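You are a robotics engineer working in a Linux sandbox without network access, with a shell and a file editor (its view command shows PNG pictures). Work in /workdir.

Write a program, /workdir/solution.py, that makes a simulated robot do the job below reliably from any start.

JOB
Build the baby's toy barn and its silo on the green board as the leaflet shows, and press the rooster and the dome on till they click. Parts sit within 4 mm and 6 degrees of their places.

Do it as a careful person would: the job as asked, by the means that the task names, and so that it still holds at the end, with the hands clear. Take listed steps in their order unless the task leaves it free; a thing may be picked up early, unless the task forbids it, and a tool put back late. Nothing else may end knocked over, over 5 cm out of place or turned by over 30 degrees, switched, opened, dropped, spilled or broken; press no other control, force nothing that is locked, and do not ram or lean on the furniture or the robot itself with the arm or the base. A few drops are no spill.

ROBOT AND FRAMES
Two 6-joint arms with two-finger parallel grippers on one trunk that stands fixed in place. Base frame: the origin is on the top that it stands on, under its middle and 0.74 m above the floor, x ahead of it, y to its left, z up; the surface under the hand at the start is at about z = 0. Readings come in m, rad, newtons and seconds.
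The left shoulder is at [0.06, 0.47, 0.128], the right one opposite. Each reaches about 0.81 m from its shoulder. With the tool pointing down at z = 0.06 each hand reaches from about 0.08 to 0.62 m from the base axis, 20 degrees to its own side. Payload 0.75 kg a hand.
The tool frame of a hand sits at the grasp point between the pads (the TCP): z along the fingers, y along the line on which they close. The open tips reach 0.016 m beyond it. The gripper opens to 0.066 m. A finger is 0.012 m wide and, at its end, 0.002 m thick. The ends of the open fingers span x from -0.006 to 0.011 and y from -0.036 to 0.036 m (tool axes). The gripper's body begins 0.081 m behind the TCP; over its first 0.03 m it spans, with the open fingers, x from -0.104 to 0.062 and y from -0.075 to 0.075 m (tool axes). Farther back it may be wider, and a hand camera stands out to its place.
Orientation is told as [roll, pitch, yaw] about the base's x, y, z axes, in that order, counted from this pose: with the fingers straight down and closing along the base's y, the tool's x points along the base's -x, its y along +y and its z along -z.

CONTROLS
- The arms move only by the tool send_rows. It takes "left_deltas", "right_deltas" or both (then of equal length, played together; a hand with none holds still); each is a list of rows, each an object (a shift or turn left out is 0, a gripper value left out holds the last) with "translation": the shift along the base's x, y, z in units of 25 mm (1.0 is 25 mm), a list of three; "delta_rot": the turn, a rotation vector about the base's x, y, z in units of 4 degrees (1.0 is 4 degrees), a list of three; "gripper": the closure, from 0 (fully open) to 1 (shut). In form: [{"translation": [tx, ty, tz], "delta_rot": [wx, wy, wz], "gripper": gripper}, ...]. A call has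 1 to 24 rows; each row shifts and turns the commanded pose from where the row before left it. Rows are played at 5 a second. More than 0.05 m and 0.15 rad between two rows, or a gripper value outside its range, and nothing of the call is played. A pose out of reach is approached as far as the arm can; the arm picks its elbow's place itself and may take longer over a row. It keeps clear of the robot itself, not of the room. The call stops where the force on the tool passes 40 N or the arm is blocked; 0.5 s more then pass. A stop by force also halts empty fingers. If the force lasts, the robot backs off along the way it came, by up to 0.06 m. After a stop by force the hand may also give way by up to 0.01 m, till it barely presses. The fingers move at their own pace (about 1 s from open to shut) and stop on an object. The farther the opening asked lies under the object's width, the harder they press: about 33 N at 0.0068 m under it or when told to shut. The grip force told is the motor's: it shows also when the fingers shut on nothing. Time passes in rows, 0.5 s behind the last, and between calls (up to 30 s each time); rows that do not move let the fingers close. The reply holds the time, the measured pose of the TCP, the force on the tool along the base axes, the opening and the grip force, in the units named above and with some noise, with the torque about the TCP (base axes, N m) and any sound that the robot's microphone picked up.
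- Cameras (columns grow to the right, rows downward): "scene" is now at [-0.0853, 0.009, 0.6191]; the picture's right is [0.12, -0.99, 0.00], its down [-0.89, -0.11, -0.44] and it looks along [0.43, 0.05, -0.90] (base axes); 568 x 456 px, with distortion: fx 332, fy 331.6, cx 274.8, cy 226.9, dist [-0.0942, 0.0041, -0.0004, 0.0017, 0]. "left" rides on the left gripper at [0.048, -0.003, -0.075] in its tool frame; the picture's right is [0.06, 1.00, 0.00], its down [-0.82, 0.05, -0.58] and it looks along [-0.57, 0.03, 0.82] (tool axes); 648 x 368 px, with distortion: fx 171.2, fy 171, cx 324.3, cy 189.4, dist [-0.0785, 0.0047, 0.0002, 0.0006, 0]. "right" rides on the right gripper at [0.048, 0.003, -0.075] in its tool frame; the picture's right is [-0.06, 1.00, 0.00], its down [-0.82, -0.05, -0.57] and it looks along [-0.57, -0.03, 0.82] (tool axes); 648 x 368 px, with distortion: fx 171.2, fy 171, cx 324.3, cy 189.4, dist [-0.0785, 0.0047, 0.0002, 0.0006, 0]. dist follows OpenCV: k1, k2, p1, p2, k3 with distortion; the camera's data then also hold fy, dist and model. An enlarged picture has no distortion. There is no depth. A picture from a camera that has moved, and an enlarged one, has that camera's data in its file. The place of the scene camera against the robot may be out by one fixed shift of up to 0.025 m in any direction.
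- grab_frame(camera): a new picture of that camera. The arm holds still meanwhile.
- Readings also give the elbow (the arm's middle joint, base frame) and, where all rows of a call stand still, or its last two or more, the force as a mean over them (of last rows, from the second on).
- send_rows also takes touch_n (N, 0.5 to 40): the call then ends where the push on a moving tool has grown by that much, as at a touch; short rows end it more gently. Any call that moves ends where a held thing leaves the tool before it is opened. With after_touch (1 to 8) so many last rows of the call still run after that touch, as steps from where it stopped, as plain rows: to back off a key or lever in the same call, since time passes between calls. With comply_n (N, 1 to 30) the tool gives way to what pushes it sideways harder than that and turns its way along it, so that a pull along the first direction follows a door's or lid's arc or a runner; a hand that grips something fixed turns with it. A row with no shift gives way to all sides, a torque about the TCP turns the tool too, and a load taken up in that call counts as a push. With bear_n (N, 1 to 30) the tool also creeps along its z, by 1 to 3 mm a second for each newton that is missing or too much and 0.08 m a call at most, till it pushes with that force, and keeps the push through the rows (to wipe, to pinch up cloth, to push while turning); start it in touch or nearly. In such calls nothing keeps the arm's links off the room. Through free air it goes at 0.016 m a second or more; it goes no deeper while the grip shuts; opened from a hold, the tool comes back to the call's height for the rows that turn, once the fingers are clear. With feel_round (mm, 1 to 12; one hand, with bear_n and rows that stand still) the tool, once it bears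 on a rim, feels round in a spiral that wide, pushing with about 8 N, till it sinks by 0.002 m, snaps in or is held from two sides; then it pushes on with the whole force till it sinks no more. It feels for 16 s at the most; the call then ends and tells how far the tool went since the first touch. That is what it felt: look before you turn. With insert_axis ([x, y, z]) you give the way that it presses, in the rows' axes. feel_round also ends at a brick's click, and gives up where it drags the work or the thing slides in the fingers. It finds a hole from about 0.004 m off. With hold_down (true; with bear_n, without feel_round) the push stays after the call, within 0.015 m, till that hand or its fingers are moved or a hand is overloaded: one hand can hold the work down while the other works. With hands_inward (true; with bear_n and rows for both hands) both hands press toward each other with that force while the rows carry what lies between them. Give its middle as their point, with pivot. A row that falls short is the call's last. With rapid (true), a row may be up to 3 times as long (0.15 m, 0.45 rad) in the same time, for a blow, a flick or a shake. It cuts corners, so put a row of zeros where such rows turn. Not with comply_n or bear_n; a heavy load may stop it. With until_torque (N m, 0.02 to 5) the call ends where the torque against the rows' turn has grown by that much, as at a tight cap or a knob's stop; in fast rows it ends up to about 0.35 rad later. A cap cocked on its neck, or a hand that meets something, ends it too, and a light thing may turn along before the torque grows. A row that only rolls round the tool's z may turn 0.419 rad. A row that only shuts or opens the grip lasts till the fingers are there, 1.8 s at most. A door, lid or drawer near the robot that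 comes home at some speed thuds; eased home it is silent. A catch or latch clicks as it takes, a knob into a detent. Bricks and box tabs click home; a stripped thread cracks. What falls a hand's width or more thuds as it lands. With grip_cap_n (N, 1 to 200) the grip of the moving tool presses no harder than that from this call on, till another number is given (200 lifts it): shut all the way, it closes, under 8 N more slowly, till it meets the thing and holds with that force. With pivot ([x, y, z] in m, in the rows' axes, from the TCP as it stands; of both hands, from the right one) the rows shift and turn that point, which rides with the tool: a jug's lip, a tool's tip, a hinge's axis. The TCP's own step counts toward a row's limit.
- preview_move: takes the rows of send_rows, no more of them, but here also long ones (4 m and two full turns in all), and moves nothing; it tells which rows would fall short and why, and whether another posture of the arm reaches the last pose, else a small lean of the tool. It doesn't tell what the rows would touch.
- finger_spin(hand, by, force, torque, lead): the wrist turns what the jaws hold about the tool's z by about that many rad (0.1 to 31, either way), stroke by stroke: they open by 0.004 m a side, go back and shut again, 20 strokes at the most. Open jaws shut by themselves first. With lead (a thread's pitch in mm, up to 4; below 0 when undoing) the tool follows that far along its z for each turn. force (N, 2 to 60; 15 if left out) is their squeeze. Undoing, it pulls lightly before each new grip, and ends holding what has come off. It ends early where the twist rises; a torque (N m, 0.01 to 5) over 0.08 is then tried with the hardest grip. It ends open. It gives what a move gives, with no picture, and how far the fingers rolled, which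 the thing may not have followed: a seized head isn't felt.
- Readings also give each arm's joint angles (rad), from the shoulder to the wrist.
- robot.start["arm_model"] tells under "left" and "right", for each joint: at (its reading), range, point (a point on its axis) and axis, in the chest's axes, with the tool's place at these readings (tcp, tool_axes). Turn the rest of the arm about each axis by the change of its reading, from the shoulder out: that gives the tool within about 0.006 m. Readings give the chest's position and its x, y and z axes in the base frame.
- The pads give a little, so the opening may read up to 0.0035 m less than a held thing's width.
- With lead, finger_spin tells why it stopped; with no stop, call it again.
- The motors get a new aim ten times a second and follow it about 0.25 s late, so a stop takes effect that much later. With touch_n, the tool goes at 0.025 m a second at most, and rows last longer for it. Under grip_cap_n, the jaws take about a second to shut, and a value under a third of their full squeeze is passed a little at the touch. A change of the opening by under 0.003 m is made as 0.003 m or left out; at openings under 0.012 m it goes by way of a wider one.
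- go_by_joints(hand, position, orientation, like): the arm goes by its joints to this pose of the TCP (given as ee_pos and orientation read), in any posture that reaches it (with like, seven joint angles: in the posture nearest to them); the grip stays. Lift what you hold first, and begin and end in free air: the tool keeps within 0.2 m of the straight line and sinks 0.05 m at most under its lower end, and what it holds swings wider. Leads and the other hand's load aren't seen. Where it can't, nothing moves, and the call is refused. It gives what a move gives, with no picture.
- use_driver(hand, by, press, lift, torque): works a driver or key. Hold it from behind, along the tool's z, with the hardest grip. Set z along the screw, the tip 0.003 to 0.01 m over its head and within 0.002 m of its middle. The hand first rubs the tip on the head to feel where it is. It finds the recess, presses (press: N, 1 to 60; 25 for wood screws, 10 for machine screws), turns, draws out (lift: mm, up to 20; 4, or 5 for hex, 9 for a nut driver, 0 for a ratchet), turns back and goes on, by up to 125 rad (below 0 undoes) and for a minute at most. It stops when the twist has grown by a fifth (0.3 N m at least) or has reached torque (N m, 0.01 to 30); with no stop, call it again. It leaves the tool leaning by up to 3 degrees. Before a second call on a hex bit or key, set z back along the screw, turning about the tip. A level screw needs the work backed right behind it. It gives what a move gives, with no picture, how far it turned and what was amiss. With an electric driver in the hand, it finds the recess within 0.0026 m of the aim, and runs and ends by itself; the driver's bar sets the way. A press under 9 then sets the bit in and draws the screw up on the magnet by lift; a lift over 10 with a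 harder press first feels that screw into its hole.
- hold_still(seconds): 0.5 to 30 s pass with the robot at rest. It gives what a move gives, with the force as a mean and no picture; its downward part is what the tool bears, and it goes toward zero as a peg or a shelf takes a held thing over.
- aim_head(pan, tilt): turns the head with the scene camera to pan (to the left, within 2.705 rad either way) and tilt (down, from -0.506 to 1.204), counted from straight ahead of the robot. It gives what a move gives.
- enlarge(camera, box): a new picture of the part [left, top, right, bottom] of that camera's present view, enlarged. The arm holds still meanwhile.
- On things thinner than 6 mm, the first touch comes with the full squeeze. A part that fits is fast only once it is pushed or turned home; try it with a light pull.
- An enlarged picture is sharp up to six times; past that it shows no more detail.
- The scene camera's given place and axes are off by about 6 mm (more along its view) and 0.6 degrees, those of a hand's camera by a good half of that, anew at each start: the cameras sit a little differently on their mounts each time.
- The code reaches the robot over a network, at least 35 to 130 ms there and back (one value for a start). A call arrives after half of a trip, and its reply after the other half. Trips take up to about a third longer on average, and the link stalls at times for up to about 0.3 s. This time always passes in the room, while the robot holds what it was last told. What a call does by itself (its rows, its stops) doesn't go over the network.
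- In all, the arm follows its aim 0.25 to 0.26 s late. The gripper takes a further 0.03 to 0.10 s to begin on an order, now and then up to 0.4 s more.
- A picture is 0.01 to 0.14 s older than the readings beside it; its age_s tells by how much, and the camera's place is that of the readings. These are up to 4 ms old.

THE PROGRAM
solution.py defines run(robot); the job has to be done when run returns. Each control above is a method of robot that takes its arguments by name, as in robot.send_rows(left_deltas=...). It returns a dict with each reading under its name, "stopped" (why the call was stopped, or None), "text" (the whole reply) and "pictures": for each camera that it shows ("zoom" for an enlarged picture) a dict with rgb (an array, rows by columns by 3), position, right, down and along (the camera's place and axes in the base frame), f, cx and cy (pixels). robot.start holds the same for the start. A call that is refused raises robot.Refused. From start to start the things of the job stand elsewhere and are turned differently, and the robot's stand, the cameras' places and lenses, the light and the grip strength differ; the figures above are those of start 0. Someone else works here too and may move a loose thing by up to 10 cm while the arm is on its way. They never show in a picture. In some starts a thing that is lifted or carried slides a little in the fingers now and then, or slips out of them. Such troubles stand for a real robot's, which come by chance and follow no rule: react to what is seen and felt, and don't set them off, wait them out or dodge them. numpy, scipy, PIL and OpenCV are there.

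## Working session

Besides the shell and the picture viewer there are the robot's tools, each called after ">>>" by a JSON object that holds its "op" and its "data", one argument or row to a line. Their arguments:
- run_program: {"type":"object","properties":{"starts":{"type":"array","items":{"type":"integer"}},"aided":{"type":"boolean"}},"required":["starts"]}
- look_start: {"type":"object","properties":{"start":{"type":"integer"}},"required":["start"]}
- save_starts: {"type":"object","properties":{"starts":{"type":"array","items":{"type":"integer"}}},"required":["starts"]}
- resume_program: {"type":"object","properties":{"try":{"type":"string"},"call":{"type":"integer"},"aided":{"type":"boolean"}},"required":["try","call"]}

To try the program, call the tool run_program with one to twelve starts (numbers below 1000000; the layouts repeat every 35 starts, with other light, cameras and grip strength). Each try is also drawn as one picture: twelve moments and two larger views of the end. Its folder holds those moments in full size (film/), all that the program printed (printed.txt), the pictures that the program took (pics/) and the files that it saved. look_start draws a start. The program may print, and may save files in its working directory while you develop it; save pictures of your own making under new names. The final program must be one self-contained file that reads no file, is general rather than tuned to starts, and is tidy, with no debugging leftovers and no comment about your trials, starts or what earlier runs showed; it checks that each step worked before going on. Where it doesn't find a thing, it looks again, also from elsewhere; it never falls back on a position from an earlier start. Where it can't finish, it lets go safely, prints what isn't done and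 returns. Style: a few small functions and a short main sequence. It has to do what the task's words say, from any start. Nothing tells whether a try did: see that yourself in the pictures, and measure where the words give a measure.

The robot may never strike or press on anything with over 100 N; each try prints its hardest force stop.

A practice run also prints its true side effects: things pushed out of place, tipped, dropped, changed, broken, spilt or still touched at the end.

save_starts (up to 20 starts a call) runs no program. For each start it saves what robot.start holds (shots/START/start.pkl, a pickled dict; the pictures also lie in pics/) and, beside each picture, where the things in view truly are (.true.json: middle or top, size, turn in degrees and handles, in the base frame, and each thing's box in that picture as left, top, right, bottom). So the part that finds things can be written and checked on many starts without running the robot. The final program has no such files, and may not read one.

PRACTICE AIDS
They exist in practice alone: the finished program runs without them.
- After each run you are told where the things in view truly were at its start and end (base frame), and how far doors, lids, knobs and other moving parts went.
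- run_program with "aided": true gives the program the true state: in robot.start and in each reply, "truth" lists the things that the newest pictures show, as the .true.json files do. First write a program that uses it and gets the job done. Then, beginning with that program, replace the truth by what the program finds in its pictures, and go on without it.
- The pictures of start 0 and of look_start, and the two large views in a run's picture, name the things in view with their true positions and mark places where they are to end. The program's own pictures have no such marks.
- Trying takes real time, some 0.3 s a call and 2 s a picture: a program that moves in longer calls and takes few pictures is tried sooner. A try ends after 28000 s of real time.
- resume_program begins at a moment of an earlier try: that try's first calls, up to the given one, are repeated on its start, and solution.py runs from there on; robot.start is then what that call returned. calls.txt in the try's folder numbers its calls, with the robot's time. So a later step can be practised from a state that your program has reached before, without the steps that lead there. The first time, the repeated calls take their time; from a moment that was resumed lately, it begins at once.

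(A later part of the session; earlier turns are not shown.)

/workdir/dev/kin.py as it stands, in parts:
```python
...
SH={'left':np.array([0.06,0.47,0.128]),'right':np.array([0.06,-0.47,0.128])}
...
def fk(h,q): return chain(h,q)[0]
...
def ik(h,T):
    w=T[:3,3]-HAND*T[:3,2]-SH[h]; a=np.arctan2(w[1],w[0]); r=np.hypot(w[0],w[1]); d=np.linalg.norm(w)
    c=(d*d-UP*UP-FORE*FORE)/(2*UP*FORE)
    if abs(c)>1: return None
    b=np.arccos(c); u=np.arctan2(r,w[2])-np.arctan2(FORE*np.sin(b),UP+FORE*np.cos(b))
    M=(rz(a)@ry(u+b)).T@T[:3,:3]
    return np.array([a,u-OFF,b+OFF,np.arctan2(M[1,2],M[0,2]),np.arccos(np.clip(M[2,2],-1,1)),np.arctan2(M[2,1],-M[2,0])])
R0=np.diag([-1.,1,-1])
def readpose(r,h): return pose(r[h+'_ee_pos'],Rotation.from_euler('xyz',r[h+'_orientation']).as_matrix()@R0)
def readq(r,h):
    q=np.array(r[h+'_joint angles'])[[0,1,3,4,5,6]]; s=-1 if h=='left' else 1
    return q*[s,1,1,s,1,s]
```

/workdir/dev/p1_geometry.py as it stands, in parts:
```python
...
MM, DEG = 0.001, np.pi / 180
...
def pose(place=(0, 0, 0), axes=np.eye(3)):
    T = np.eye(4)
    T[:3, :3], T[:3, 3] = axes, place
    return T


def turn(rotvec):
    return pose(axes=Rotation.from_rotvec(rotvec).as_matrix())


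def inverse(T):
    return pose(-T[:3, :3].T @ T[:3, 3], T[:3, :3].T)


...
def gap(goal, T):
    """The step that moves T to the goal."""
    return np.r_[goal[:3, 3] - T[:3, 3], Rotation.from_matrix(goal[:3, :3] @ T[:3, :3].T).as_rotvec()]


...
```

View /workdir/view/a.jpg

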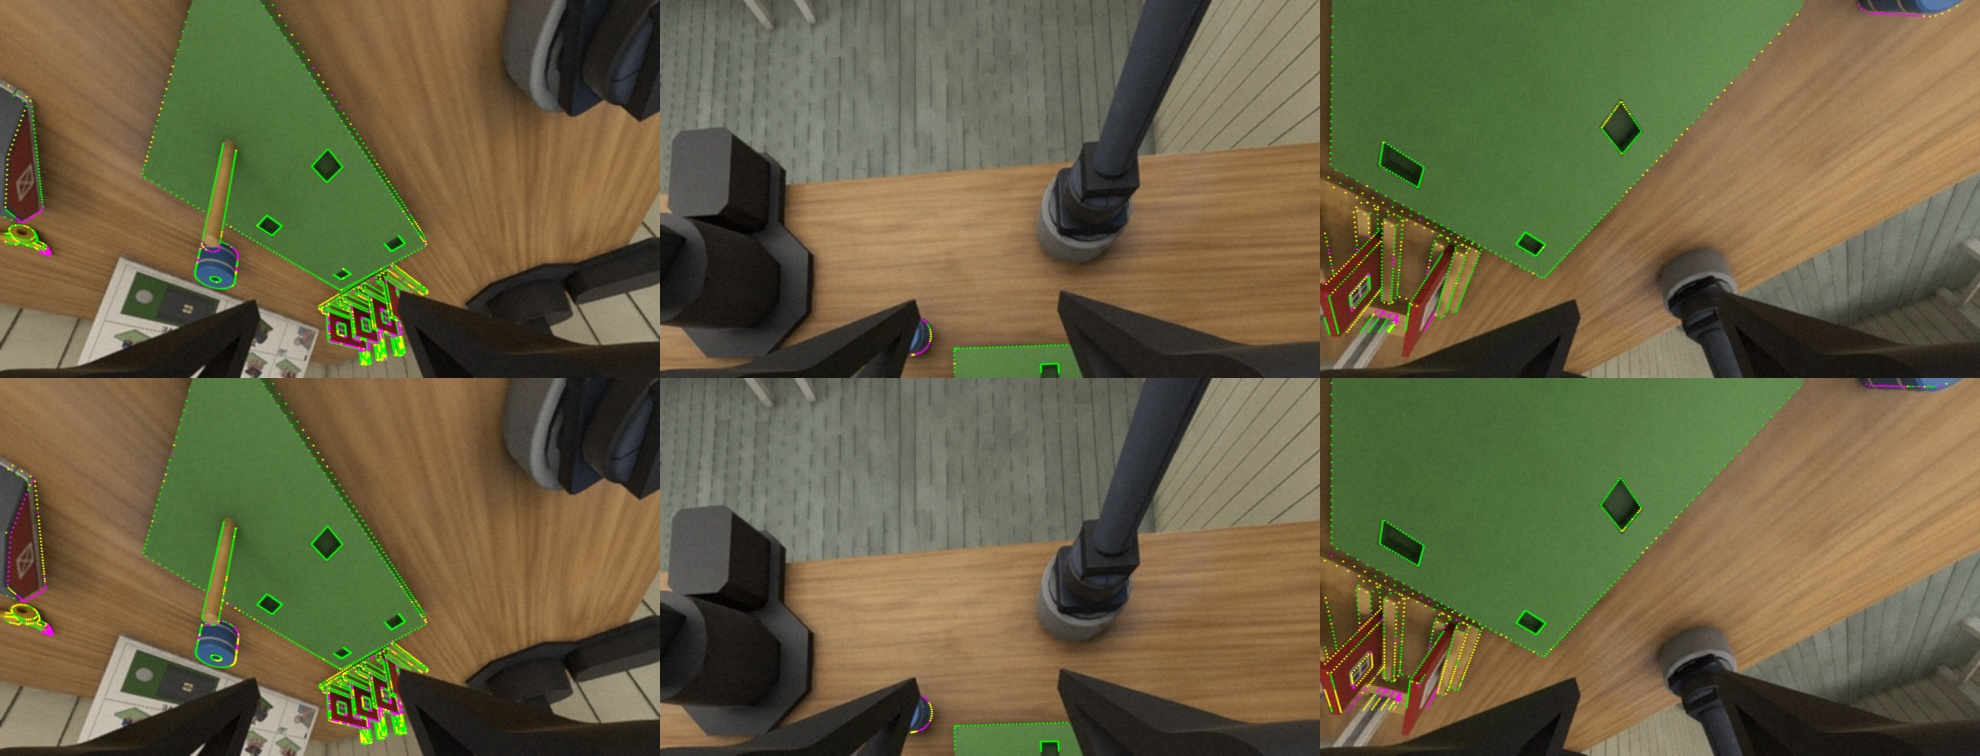

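```bash
cd /workdir
cat > dev/x_fric.py <<'E'
import pickle
def run(robot):
    np.set_printoptions(precision=1,suppress=True,linewidth=200)
    log=[]; rng=np.random.default_rng(1); h='left'
    cmd={h:readpose(robot.start,h) for h in SH}
    def play(Qs,tag=''):
        rows=[]
        for q in Qs:
            T=fk(h,q); d=gap(T,cmd[h]); cmd[h]=T
            rows.append({'translation':(d[:3]/0.025).tolist(),'delta_rot':(d[3:]/DEG/4).tolist()})
        for i in range(0,len(rows),24):
            r=robot.send_rows(**{h+'_deltas':rows[i:i+24]})
            if r['stopped']: print('STOP',r['stopped'])
        log.append(dict(tag=tag,Qs=Qs,r={k:v for k,v in r.items() if k not in('pictures','truth','text')}))
        return ik(h,readpose(r,h)),r
    def goq(q):
        q0=ik(h,cmd[h]); n=1
        while True:
            Qs=[q0+(q-q0)*k/n for k in range(n+1)]; Ts=[fk(h,x) for x in Qs]
            G=np.array([gap(b,a) for a,b in zip(Ts,Ts[1:])])
            if np.linalg.norm(G[:,:3],axis=1).max()<0.04 and np.linalg.norm(G[:,3:],axis=1).max()<0.14: break
            n+=1
        return play(Qs[1:],'go')
    T=pose((0.25,0.47,0.3),R0); robot.go_by_joints(hand=h,position=T[:3,3].tolist(),orientation=[0,0,0]); cmd[h]=T
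    robot.go_by_joints(hand='right',position=[.25,-.47,.3],orientation=[0,0,0])
    for p,yaw,tilt in (((.3,.15,.2),-20,0),((.28,-.08,.2),-40,-30)):
        q=ik(h,pose(p)@turn(yaw*DEG*Z)@turn(tilt*DEG*Y)@pose(axes=R0)); goq(q); print('q',q*100)
        def show(tag,x,t=None):
            t=q if t is None else t
            print(tag,(x[0]-t)*1000,'tip mm',gap(fk(h,x[0])@pose((0,0,.08)),fk(h,t)@pose((0,0,.08)))[:3]*1000,'F',np.array(x[1][h+'_contact_force']))
        back=np.array([15,60,35,25,25,25])*1e-3
        for name,prof in (('fast',[1,1,0]),('slow',[1,1,.6,.3,.15,0]),):
            lag=np.zeros(6)
            for k in range(5):
                x=play([q+lag-back*s for s in prof],name); show(name,x); lag-=x[0]-q
            print('lag',lag*1000)
        for k in range(3): show('wait',play([q+lag]*4,'wait'))
        x=play([q+lag-back*s for s in [1,1,0]],'fast'); show('fast',x)
        for k in range(3): show('park',play([q+lag-np.array([3,12,5,4,4,4])*1e-3]*4,'park'))
        for k in range(3): show('shoulder',play([q+lag-np.array([3,0,5,4,4,4])*1e-3+np.array([0,1,0,0,0,0])*.008*(k+1)],'sh'),q+np.array([0,1,0,0,0,0])*.008*(k+1))
        lag=np.zeros(6); amp=np.array([12,35,22,18,18,18])*1e-3
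        for k in range(5):
            x=play([q+lag+amp*s for s in (-1,.8,-.65,.5,-.4,.3,-.2,.1,0)],'dither'); show('dither',x); lag-=x[0]-q
        print('lag',lag*1000)
        for k in range(2): show('wait',play([q+lag]*4,'wait'))
        for k in range(2):
            r=robot.hold_still(seconds=.5); pc=robot.grab_frame(camera=h)['pictures'][h]; print('mount',(inverse(readpose(r,h))@np.r_[pc['position'],1])*1e4,(fk(h,readq(r,h))[:3,3]-r[h+'_ee_pos'])*1e4)
    pickle.dump(log,open('log.pkl','wb'))
E
cat dev/p1_geometry.py dev/kin.py dev/x_fric.py > solution.py
```

```text
(no output)
```

>>> {"op": "run_program", "data": {
  "starts": [29],
  "aided": true
}}

```text
start 29: the program crashed; ended at 53 s after 36 calls; force stops 0; side effects: none; picture: runs/008_start29/film.png
truly, at the start (base frame, m): barn board middle [0.237, -0.015, 0.065], turned -90.0 degrees; window wall middle [0.386, 0.237, 0.05], turned -85.0 degrees; end wall middle [0.336, 0.233, 0.05], turned -85.0 degrees; end wall middle [0.286, 0.229, 0.05], turned -85.0 degrees; door wall middle [0.237, 0.225, 0.05], turned -85.0 degrees; corner post middle [0.271, 0.364, 0.055], turned -84.0 degrees; corner post middle [0.327, 0.37, 0.055], turned -84.0 degrees; corner post middle [0.383, 0.376, 0.055], turned -84.0 degrees; corner post middle [0.438, 0.382, 0.055], turned -84.0 degrees; barn roof middle [0.39, -0.315, 0.049], turned -90.0 degrees; silo drum middle [0.138, -0.219, 0.024], turned -143.0 degrees; silo drum middle [0.393, -0.061, 0.024], turned -56.0 degrees; rooster vane middle [0.53, -0.243, 0.006], turned 92.0 degrees; silo dome middle [0.193, -0.324, 0.017], turned -96.0 degrees; slotted stand middle [0.311, 0.231, 0.011], turned -85.0 degrees; barn leaflet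 middle [0.595, 0.049, 0.133], turned -91.0 degrees
truly, at the end (base frame, m): barn board middle [0.237, -0.015, 0.065], turned -90.0 degrees; window wall middle [0.386, 0.237, 0.05], turned -85.0 degrees; end wall middle [0.336, 0.233, 0.05], turned -85.0 degrees; end wall middle [0.286, 0.229, 0.05], turned -85.0 degrees; door wall middle [0.237, 0.225, 0.05], turned -85.0 degrees; corner post middle [0.271, 0.364, 0.055], turned -84.0 degrees; corner post middle [0.327, 0.37, 0.055], turned -84.0 degrees; corner post middle [0.383, 0.376, 0.055], turned -84.0 degrees; corner post middle [0.438, 0.382, 0.055], turned -84.0 degrees; barn roof middle [0.39, -0.315, 0.049], turned -90.0 degrees; silo drum middle [0.138, -0.219, 0.024], turned -143.0 degrees; silo drum middle [0.393, -0.061, 0.024], turned -56.0 degrees; rooster vane middle [0.53, -0.243, 0.006], turned 92.0 degrees; silo dome middle [0.193, -0.324, 0.017], turned -96.0 degrees; barn leaflet middle [0.595, 0.049, 0.133], turned -91.0 degrees; slotted stand middle [0.311, 0.231, 0.011], turned -85.0 degrees
0.7] F [-1.5  0.6 -0.1]
slow [-2.7 -0.7 -0.1  0.8 -2.3  0.1] tip mm [-0.3 -1.1  0.3] F [-0.2 -0.3  1.6]
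slow [ 1.8 -1.   1.   2.8 -0.6  1.5] tip mm [1.1 1.  0.1] F [ 0.2 -0.5  1.5]
lag [ 2.5  0.1 -1.1  0.3  2.4  1.8]
wait [ 1.9  0.6  1.5  2.5 -0.5  1.7] tip mm [ 1.   1.1 -0.7] F [-0.1  1.1  1.4]
wait [2.  1.8 1.3 2.3 0.8 1.8] tip mm [ 0.8  1.4 -1.1] F [-1.2  0.9  1. ]
wait [ 1.9  1.3  2.6  2.3 -0.   1.7] tip mm [ 0.7  1.5 -1.3] F [-0.8  1.4  0.2]
fast [-1.3 -3.  -1.4 -4.2 -2.  -1.1] tip mm [-0.8 -1.8  1.6] F [ 0.5 -0.6  1.4]
park [ 0.2 -0.6  0.8 -4.7  1.5  0.4] tip mm [-1.4 -0.2  0. ] F [-0.1 -0.1  0. ]
park [ 0.2 -0.6  0.8 -4.7  1.5  0.4] tip mm [-1.4 -0.2  0. ] F [-0.4  0.   0.3]
park [-0.5 -1.5  2.  -3.6 -0.5 -0.4] tip mm [-1.2 -0.4  0. ] F [-1.4  0.4  0. ]
shoulder [-1.   0.6  0.9 -3.3 -0.8 -0.9] tip mm [-1.1 -0.8 -0.5] F [-1.8  4.  -1.2]
shoulder [-0.4  1.3  2.  -3.4 -1.2 -0.2] tip mm [-1.1 -0.5 -1.1] F [-2.2  4.4 -0.9]
shoulder [-1.   1.9  2.8 -3.1 -2.  -0.6] tip mm [-1.2 -0.5 -1.6] F [-1.9  3.4 -0.9]
dither [-0.7 21.5  6.7  1.1  1.1 -0.6] tip mm [ -1.5   2.1 -10.6] F [ 0.6 -0.2 -1.5]
dither [-2.6 -0.  -1.  -1.1  2.7 -2.6] tip mm [-1.4 -0.4  0.3] F [ 0.4 -0.4  0.6]
dither [ 1.8 -5.1 -0.8  0.7 -4.3 -0.3] tip mm [ 1.6 -0.6  2.3] F [ 0.6 -0.7 -0.5]
dither [ 0.4 -5.1  0.1  0.   5.   2.3] tip mm [-0.7  1.2  2. ] F [-1.9  3.  -2. ]
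dither [ 0.7 -1.9  2.9 -2.8 -4.   0.8] tip mm [-0.2 -0.5 -0.1] F [-1.4  2.4 -1.6]
lag [ 0.3 -9.4 -7.9  2.1 -0.5  0.3]
wait [ 0.2 -2.   0.3 -1.7  0.6  0.2] tip mm [-0.5 -0.1  0.7] F [-3.8  4.7 -2.9]
wait [ 0.2 -1.5 -1.  -1.7  1.4  0.3] tip mm [-0.4 -0.2  0.9] F [-4.   3.9 -2.2]
mount [  485.1   -31.2  -755.9 10000. ] [-0.5 -1.7 -1.4]
mount [  485.1   -32.7  -755.9 10000. ] [-1.3 -1.   3.6]
q [-128.4   54.8   95.6   30.   120.5  -63.2]
Traceback (most recent call last):
  File "solution.py", line 230, in run
    x=play([q+lag-back*s for s in prof],name); show(name,x); lag-=x[0]-q
  File "solution.py", line 207, in play
    r=robot.send_rows(**{h+'_deltas':rows[i:i+24]})
Refused: row 1 steps farther than a row can; nothing moved
```

```bash
cd /workdir; cat runs/008_start29/printed.txt
```

```text
q [-92.7  13.9 148.9   0.  151.4 -57.8]
fast [-7.1  0.7  0.1 -0.8 -4.9 -7.1] tip mm [-1.7 -2.9 -0.3] F [-0.3  1.2  1.6]
fast [ 1.7 -3.6  0.5 -1.4 -0.2  1.7] tip mm [0.2 0.2 1.3] F [-0.4 -1.3  2. ]
fast [ 1.2  3.  -2.1  0.  -1.   3.1] tip mm [ 0.9 -0.4 -0.6] F [-0.3 -0.5  1.7]
fast [ 0.1 -3.4  5.2 -2.8 -1.2  0.2] tip mm [-1.3  0.5 -0.2] F [-1.6  0.4  1. ]
fast [ 0.4  2.1 -0.2  1.7  2.7  0.3] tip mm [ 0.1  1.  -0.8] F [-1.1  0.6  1.4]
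lag [ 3.7  1.2 -3.7  3.3  4.6  1.8]
slow [-6.2 -0.8  2.3 -0.6 -4.4 -6.2] tip mm [-1.8 -2.  -0.4] F [ 0.2 -0.8  2.1]
slow [ 3.4 -0.6 -0.6 -2.8  1.7  3.5] tip mm [0.3 0.6 0.4] F [ 0.5 -0.7  1.7]
slow [ 1.3  2.9 -1.6 -0.5  3.1 -0.7] tip mm [ 0.1  0.6 -0.7] F [-1.5  0.6 -0.1]
slow [-2.7 -0.7 -0.1  0.8 -2.3  0.1] tip mm [-0.3 -1.1  0.3] F [-0.2 -0.3  1.6]
slow [ 1.8 -1.   1.   2.8 -0.6  1.5] tip mm [1.1 1.  0.1] F [ 0.2 -0.5  1.5]
lag [ 2.5  0.1 -1.1  0.3  2.4  1.8]
wait [ 1.9  0.6  1.5  2.5 -0.5  1.7] tip mm [ 1.   1.1 -0.7] F [-0.1  1.1  1.4]
wait [2.  1.8 1.3 2.3 0.8 1.8] tip mm [ 0.8  1.4 -1.1] F [-1.2  0.9  1. ]
wait [ 1.9  1.3  2.6  2.3 -0.   1.7] tip mm [ 0.7  1.5 -1.3] F [-0.8  1.4  0.2]
fast [-1.3 -3.  -1.4 -4.2 -2.  -1.1] tip mm [-0.8 -1.8  1.6] F [ 0.5 -0.6  1.4]
park [ 0.2 -0.6  0.8 -4.7  1.5  0.4] tip mm [-1.4 -0.2  0. ] F [-0.1 -0.1  0. ]
park [ 0.2 -0.6  0.8 -4.7  1.5  0.4] tip mm [-1.4 -0.2  0. ] F [-0.4  0.   0.3]
park [-0.5 -1.5  2.  -3.6 -0.5 -0.4] tip mm [-1.2 -0.4  0. ] F [-1.4  0.4  0. ]
shoulder [-1.   0.6  0.9 -3.3 -0.8 -0.9] tip mm [-1.1 -0.8 -0.5] F [-1.8  4.  -1.2]
shoulder [-0.4  1.3  2.  -3.4 -1.2 -0.2] tip mm [-1.1 -0.5 -1.1] F [-2.2  4.4 -0.9]
shoulder [-1.   1.9  2.8 -3.1 -2.  -0.6] tip mm [-1.2 -0.5 -1.6] F [-1.9  3.4 -0.9]
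dither [-0.7 21.5  6.7  1.1  1.1 -0.6] tip mm [ -1.5   2.1 -10.6] F [ 0.6 -0.2 -1.5]
dither [-2.6 -0.  -1.  -1.1  2.7 -2.6] tip mm [-1.4 -0.4  0.3] F [ 0.4 -0.4  0.6]
dither [ 1.8 -5.1 -0.8  0.7 -4.3 -0.3] tip mm [ 1.6 -0.6  2.3] F [ 0.6 -0.7 -0.5]
dither [ 0.4 -5.1  0.1  0.   5.   2.3] tip mm [-0.7  1.2  2. ] F [-1.9  3.  -2. ]
dither [ 0.7 -1.9  2.9 -2.8 -4.   0.8] tip mm [-0.2 -0.5 -0.1] F [-1.4  2.4 -1.6]
lag [ 0.3 -9.4 -7.9  2.1 -0.5  0.3]
wait [ 0.2 -2.   0.3 -1.7  0.6  0.2] tip mm [-0.5 -0.1  0.7] F [-3.8  4.7 -2.9]
wait [ 0.2 -1.5 -1.  -1.7  1.4  0.3] tip mm [-0.4 -0.2  0.9] F [-4.   3.9 -2.2]
mount [  485.1   -31.2  -755.9 10000. ] [-0.5 -1.7 -1.4]
mount [  485.1   -32.7  -755.9 10000. ] [-1.3 -1.   3.6]
q [-128.4   54.8   95.6   30.   120.5  -63.2]
Traceback (most recent call last):
  File "solution.py", line 230, in run
    x=play([q+lag-back*s for s in prof],name); show(name,x); lag-=x[0]-q
  File "solution.py", line 207, in play
    r=robot.send_rows(**{h+'_deltas':rows[i:i+24]})
Refused: row 1 steps farther than a row can; nothing moved
```

```bash
cd /workdir; ls; ls dev runs view | head -100
```

```text
dev
pics
runs
shots
solution.py
start0
view
dev:
b6.pkl
bundle.py
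cal29.pkl
cal29b.pkl
colstats.py
kin.py
lib.py
models.py
mont.py
p1_geometry.py
p2_models.py
p3_vision.py
sheet.py
t1.py
t2.py
t3.py
t4.py
t5.py
t6.py
t7.py
t8.py
t9.py
x_cal.py
x_fric.py

runs:
002_start1
004_start3
005_start3
006_start3
007_start29
008_start29

view:
a.jpg
a.png
b.jpg
leaf.png
parts.png
sheet0.jpg
sheet1.jpg
sheet2.jpg
```

```bash
cd /workdir; cat dev/p1_geometry.py dev/p2_models.py
```

```text
"""Builds the toy barn and its silo on the green board, in the leaflet's order.

Every part has an edge model. The models are fitted to the pictures of the head and hand
cameras, which gives the true poses of hands, parts and places; the arms are steered by those.
"""
import itertools

import cv2
import numpy as np
from scipy.spatial import ConvexHull
from scipy.spatial.transform import Rotation

MM, DEG = 0.001, np.pi / 180
X, Y, Z = np.eye(3)
RANDOM = np.random.default_rng(0)


# ---------------------------------------------------------------- poses

def unit(v):
    return v / np.maximum(np.linalg.norm(v, axis=-1, keepdims=True), 1e-12)


def pose(place=(0, 0, 0), axes=np.eye(3)):
    T = np.eye(4)
    T[:3, :3], T[:3, 3] = axes, place
    return T


def turn(rotvec):
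    return pose(axes=Rotation.from_rotvec(rotvec).as_matrix())


def inverse(T):
    return pose(-T[:3, :3].T @ T[:3, 3], T[:3, :3].T)


def carry(T, points):
    return points @ T[:3, :3].T + T[:3, 3]


def moved(T, step):
    """T shifted by step[:3] and turned about its own origin by step[3:]."""
    return pose(T[:3, 3] + step[:3], turn(step[3:])[:3, :3] @ T[:3, :3])


def gap(goal, T):
    """The step that moves T to the goal."""
    return np.r_[goal[:3, 3] - T[:3, 3], Rotation.from_matrix(goal[:3, :3] @ T[:3, :3].T).as_rotvec()]


def raised(T, height):
    return pose(height * Z) @ T


def heading(T):
    return np.arctan2(T[1, 0], T[0, 0])


def spread(shift, angle):
    """A covariance from the uncertainty of a shift (mm) and of a turn (degrees), each per axis or for all."""
    return np.diag(np.r_[np.broadcast_to(shift, 3) * MM, np.broadcast_to(angle, 3) * DEG] ** 2)


# ---------------------------------------------------------------- shapes (drawn in mm, kept in m)

GREEN, RED, WHITE, GREY, BLUE, YELLOW, WOOD, BLACK = range(8)


def box(low, high):
    return np.array(list(itertools.product(*zip(low, high))), float)


def ring(radius, z, count=12):
    angles = np.arange(count) * 2 * np.pi / count
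    return np.c_[radius * np.cos(angles), radius * np.sin(angles), np.full(count, z)]


class Shape:
    """Points along a thing's edges, each with its two faces' normals, and convex blocks that fill the thing."""

    def __init__(self, spacing=3.0):
        self.spacing = spacing
        self.edges = np.zeros((0, 13))      # point, two normals, two colours, rounding, is it sharp
        self.blocks = []                    # the planes of each block
        self.corners = []                   # the corners of each block

    def add(self, points, first, second, colour, beyond=None, rounding=0.0, sharp=True):
        facts = [colour, colour if beyond is None else beyond, rounding * MM, sharp]
        columns = [points * MM, unit(np.array(first, float)), unit(np.array(second, float)), facts]
        rows = np.hstack([np.broadcast_to(c, (len(points), np.shape(c)[-1])) for c in columns])
        self.edges = np.vstack([self.edges, rows])

    def edge(self, a, b, first, second, colour, spacing=None, **more):
        count = max(2, round(np.linalg.norm(b - a) / (spacing or self.spacing)))
        self.add(a + np.outer((np.arange(count) + 0.5) / count, b - a), first, second, colour, **more)

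    def block(self, corners):
        corners = np.array(corners, float) * MM
        hull = ConvexHull(corners)
        self.blocks.append(np.unique(hull.equations.round(6), axis=0))
        self.corners.append(corners[hull.vertices])

    def prism(self, outline, low, high, colour, axes=np.eye(3), **more):
        """The edges of an anticlockwise outline drawn out from low to high along the last of the axes."""
        outline = np.array(outline, float)
        sides = np.roll(outline, -1, 0) - outline
        normals = unit(np.c_[sides[:, 1], -sides[:, 0]]) @ axes[:2]
        bottom, top = (outline @ axes[:2] + level * axes[2] for level in (low, high))
        for i in range(len(outline)):
            j = (i + 1) % len(outline)
            self.edge(bottom[i], bottom[j], -axes[2], normals[i], colour, **more)
            self.edge(top[i], top[j], axes[2], normals[i], colour, **more)
            if sides[i, 0] * sides[j, 1] > sides[i, 1] * sides[j, 0]:
                self.edge(bottom[j], top[j], normals[i], normals[j], colour, **more)

    def cuboid(self, low, high, colour, **more):
        (a, b, c), (d, e, f) = low, high
        self.prism([(a, b), (d, b), (d, e), (a, e)], c, f, colour, **more)
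        self.block(box(low, high))

    def lathe(self, profile, colour, centre=(0, 0, 0), count=60):
        """A turned shape; the profile lists (radius, height) upward along the outside."""
        profile = np.array(profile, float)
        sides = np.diff(profile, axis=0)
        normals = unit(np.c_[sides[:, 1], -sides[:, 0]])
        half = turn(np.pi / count * Z)[:3, :3]
        for i, normal in enumerate(normals):
            steps = max(1, round(np.linalg.norm(sides[i]) / min(self.spacing, 2)))
            faces = ring(*normal, count)
            for k in range(steps if abs(normal[0]) > 0.01 else 0):
                radius, z = profile[i] + sides[i] * (k + 0.5) / steps
                self.add(ring(radius, z, count) + centre, faces @ half, faces @ half.T, colour, sharp=False)
            if i:
                many = int(np.clip(2 * np.pi * profile[i, 0] / self.spacing, 20, count))
                self.add(ring(*profile[i], many) + centre, ring(*normals[i - 1], many), ring(*normal, many),
                         colour, sharp=normals[i - 1] @ normal < 0.5)

    def paint(self, outline, normal, colour, beyond):
        """The border of a patch of colour; it runs anticlockwise about the face's normal."""
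        outline = np.array(outline, float)
        for a, b in zip(outline, np.roll(outline, -1, 0)):
            out = 0.02 * unit(np.cross(b - a, normal))
            self.edge(a, b, normal - out, normal + out, colour, beyond=beyond)


class Frame:
    """A pose that may ride on another one, with the shape of the thing that is there."""

    def __init__(self, T, parent=None, shape=None, name=""):
        self.T, self.parent, self.shape, self.name = T, parent, shape, name

    @property
    def world(self):
        return self.T if self.parent is None else self.parent.world @ self.T

    @world.setter
    def world(self, T):
        self.T = T if self.parent is None else inverse(self.parent.world) @ T

    @property
    def place(self):
        return self.world[:3, 3]

    def attach(self, parent):
        world, self.parent = self.world, parent
        self.world = world

    def rides_on(self, other):
        return self is other or (self.parent is not None and self.parent.rides_on(other))


# ---------------------------------------------------------------- the toy

ACROSS_Y, ACROSS_X = np.array([X, Z, -Y]), np.array([Y, Z, X])
SOCKETS = [(-110, 48), (-110, -48), (30, 48), (30, -48)]
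BARN, PEG = np.array([-40, 0, 0]) * MM, np.array([100, 0, 0]) * MM


def board_shape():
    shape = Shape(5)
    shape.prism([(-145, -80), (145, -80), (145, 80), (-145, 80)], 0, 20, GREEN)
    shape.block(box((-145, -80, 0), (145, 80, 18)))
    for (x, y), (out, along) in itertools.product(SOCKETS, ((X, Y), (Y, X), (-X, Y), (-Y, X))):
        middle = np.array([x, y, 18.5]) + 10.5 * out
        shape.edge(middle - 10.5 * along, middle + 10.5 * along, Z - out, -out, GREEN, spacing=1.5)
    shape.spacing = 2
    shape.lathe([(5, 20), (5, 129), (4, 130), (0, 130)], WOOD, PEG / MM, 24)
    shape.block(np.vstack([ring(5, 20), ring(5, 130)]) + PEG / MM)
    return shape


def post_shape():
    shape, outline = Shape(3), []
    for quarter in range(4):
        spin = turn(quarter * 90 * DEG * Z)
        outline += [spin[:2, :2] @ p for p in [(5.2, -3.55), (5.2, 3.55), (10, 3.55), (10, 10), (3.55, 10)]]
        shape.block(carry(spin, box((3.55, 3.55, 0), (10, 10, 99))))
    shape.block(box((-5.2, -5.2, 0), (5.2, 5.2, 99)))
    shape.prism(outline, 0, 99, WHITE, rounding=1.0)
    return shape


def holder_shape():
    shape = Shape(5)
    shape.cuboid((-35, -110, 0), (35, 110, 19), WOOD)
    return shape


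def wall_shape(half, windows):
    shape = Shape(3)
    shape.prism([(-half, 0), (half, 0), (half, 84), (-half, 84)], -3, 3, RED, ACROSS_Y, rounding=0.8)
    if windows:
        shape.block(box((-half, -3, 0), (half, 3, 84)))
        frames = [(x - 13.8, x + 13.8, 34.2, 64.2) for x in windows]
    else:
        doorway = (abs(shape.edges[:, 0]) < 31 * MM) & (shape.edges[:, 2] < MM)
        shape.edges = shape.edges[~doorway]
        for low, high in (((-half, -3, 0), (-25, 3, 84)), ((25, -3, 0), (half, 3, 84)), ((-25, -3, 58), (25, 3, 84))):
            shape.block(box(low, high))
        frames = [(-31.2, 31.2, 0, 64.2)]
    for a, b, low, high in frames:
        outline = np.array([(a, -3.3, low), (b, -3.3, low), (b, -3.3, high), (a, -3.3, high)])
        shape.paint(outline, -Y, WHITE, RED)
        shape.paint(outline * (-1, -1, 1), Y, WHITE, RED)
    shape.edges = shape.edges[(shape.edges[:, 9] == RED) | (shape.edges[:, 2] > MM / 2)]
    return shape


def stand_shape():
    shape = Shape(6)
    shape.cuboid((-70, -97, 0), (70, 97, 8), WOOD)
    for slot, side in itertools.product((-75, -25, 25, 75), (-12, 4)):
        shape.cuboid((-70, slot + side, 8), (70, slot + side + 8, 22), WOOD)
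    return shape


def roof_shape():
    shape = Shape(4)
    gable = [(-64.7, 0), (64.7, 0), (64.7, 6), (42, 42), (0, 60), (-42, 42), (-64.7, 6)]
    shape.prism(gable, -87, 87, GREY, ACROSS_X)
    shape.block([(x, y, z) for x in (-87, 87) for y, z in gable])
    shape.edges[shape.edges[:, 2] < MM / 10, 9:11] = WHITE
    shape.spacing = 2
    shape.cuboid((-15, -15, 50), (15, 15, 86), WHITE, rounding=1.0)
    shape.spacing = 1
    shape.lathe([(2.8, 86), (2.8, 96.4), (2.2, 97), (0, 97)], WOOD, count=24)
    shape.block(np.vstack([ring(2.8, 86, 6), ring(2.8, 97, 6)]))
    return shape


def rooster_shape():
    shape = Shape(1.5)
    body = [(-6.3, 18), (5.3, 17.3), (13, 23), (14.4, 30.3), (14.5, 44), (11.3, 46.8), (8, 44), (5.9, 34),
            (-7.3, 33.5), (-11, 44), (-18, 46.7), (-23.5, 42), (-23.7, 33.4)]
    shape.prism(body, -2.5, 2.5, YELLOW, ACROSS_Y, rounding=0.3)
    for piece in ((0, 1, 2, 3, 7, 8), (3, 4, 5, 6, 7), (0, 8, 9, 10, 11, 12)):
        shape.block([(body[i][0], y, body[i][1]) for i in piece for y in (-2.5, 2.5)])
    shape.prism([(14.4, 45.4), (15.2, 49.6), (11.4, 51.5), (6.6, 49.8), (8.4, 45.4)], -2, 2, RED, ACROSS_Y)
    shape.lathe([(9 - 1e-3, 0), (9, 0), (9, 12), (4, 18.5)], YELLOW, count=40)
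    shape.block(np.vstack([ring(9, 0), ring(9, 12), ring(4, 18.5)]))
    return shape


def drum_shape():
    shape = Shape(3)
    shape.lathe([(0, 0), (23.8, 0), (25, 1.2), (25, 46.8), (23.8, 48), (6.6, 48), (5.4, 45)], BLUE)
    shape.block(np.vstack([ring(25, 0.5, 16), ring(25, 47.5, 16)]))
    return shape


def dome_shape():
    shape, angles = Shape(3), np.linspace(0, np.pi / 2, 16)
    profile = [(0, 0), (26, 0)] + list(zip(26 * np.cos(angles), 13 + 21 * np.sin(angles)))
    shape.lathe(profile, WHITE, count=90)
    shape.block(np.vstack([ring(*profile[i]) for i in (1, 2, 6, 10, 14)]))
    return shape


def finger_shape(side):
    """One finger in the tool's axes, with its pad at y = 0."""
    shape, mirror = Shape(1.5), np.array([1, side, 1])
    front, back = np.array([7.8, 0, 16]), np.array([-2.1, 0, 16])
    ridge, spine = np.array([2.04, 4.32, -10]), np.array([-3.54, 1, -10])
    for a, b, first, second in ((front, back, Z, -Y),
                                (front + 2 * Y, front + 2 * Y + 2 * ridge, np.cross(ridge, Y), np.cross(X, ridge)),
                                (back, back + 3 * spine, np.cross(Y, spine), np.cross(spine, X))):
        shape.edge(a * mirror, b * mirror, first * mirror, second * mirror, BLACK)
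    tip = [front, back, front + 2 * Y, back + 2 * Y]
    shape.block(np.array(tip + [(22, 5, -45), (22, 29, -45), (-24, 5, -45), (-24, 20, -45)]) * mirror)
    shape.block(box((-26, 5, -81), (30, 42, -40)) * mirror)
    return shape


SHAPES = {"board": board_shape(), "post": post_shape(), "holder": holder_shape(), "stand": stand_shape(),
          "window wall": wall_shape(64.3, (-26.2, 26.2)), "end wall": wall_shape(42.3, (0,)),
          "door wall": wall_shape(64.3, ()), "roof": roof_shape(), "rooster": rooster_shape(),
          "drum": drum_shape(), "dome": dome_shape()}
```

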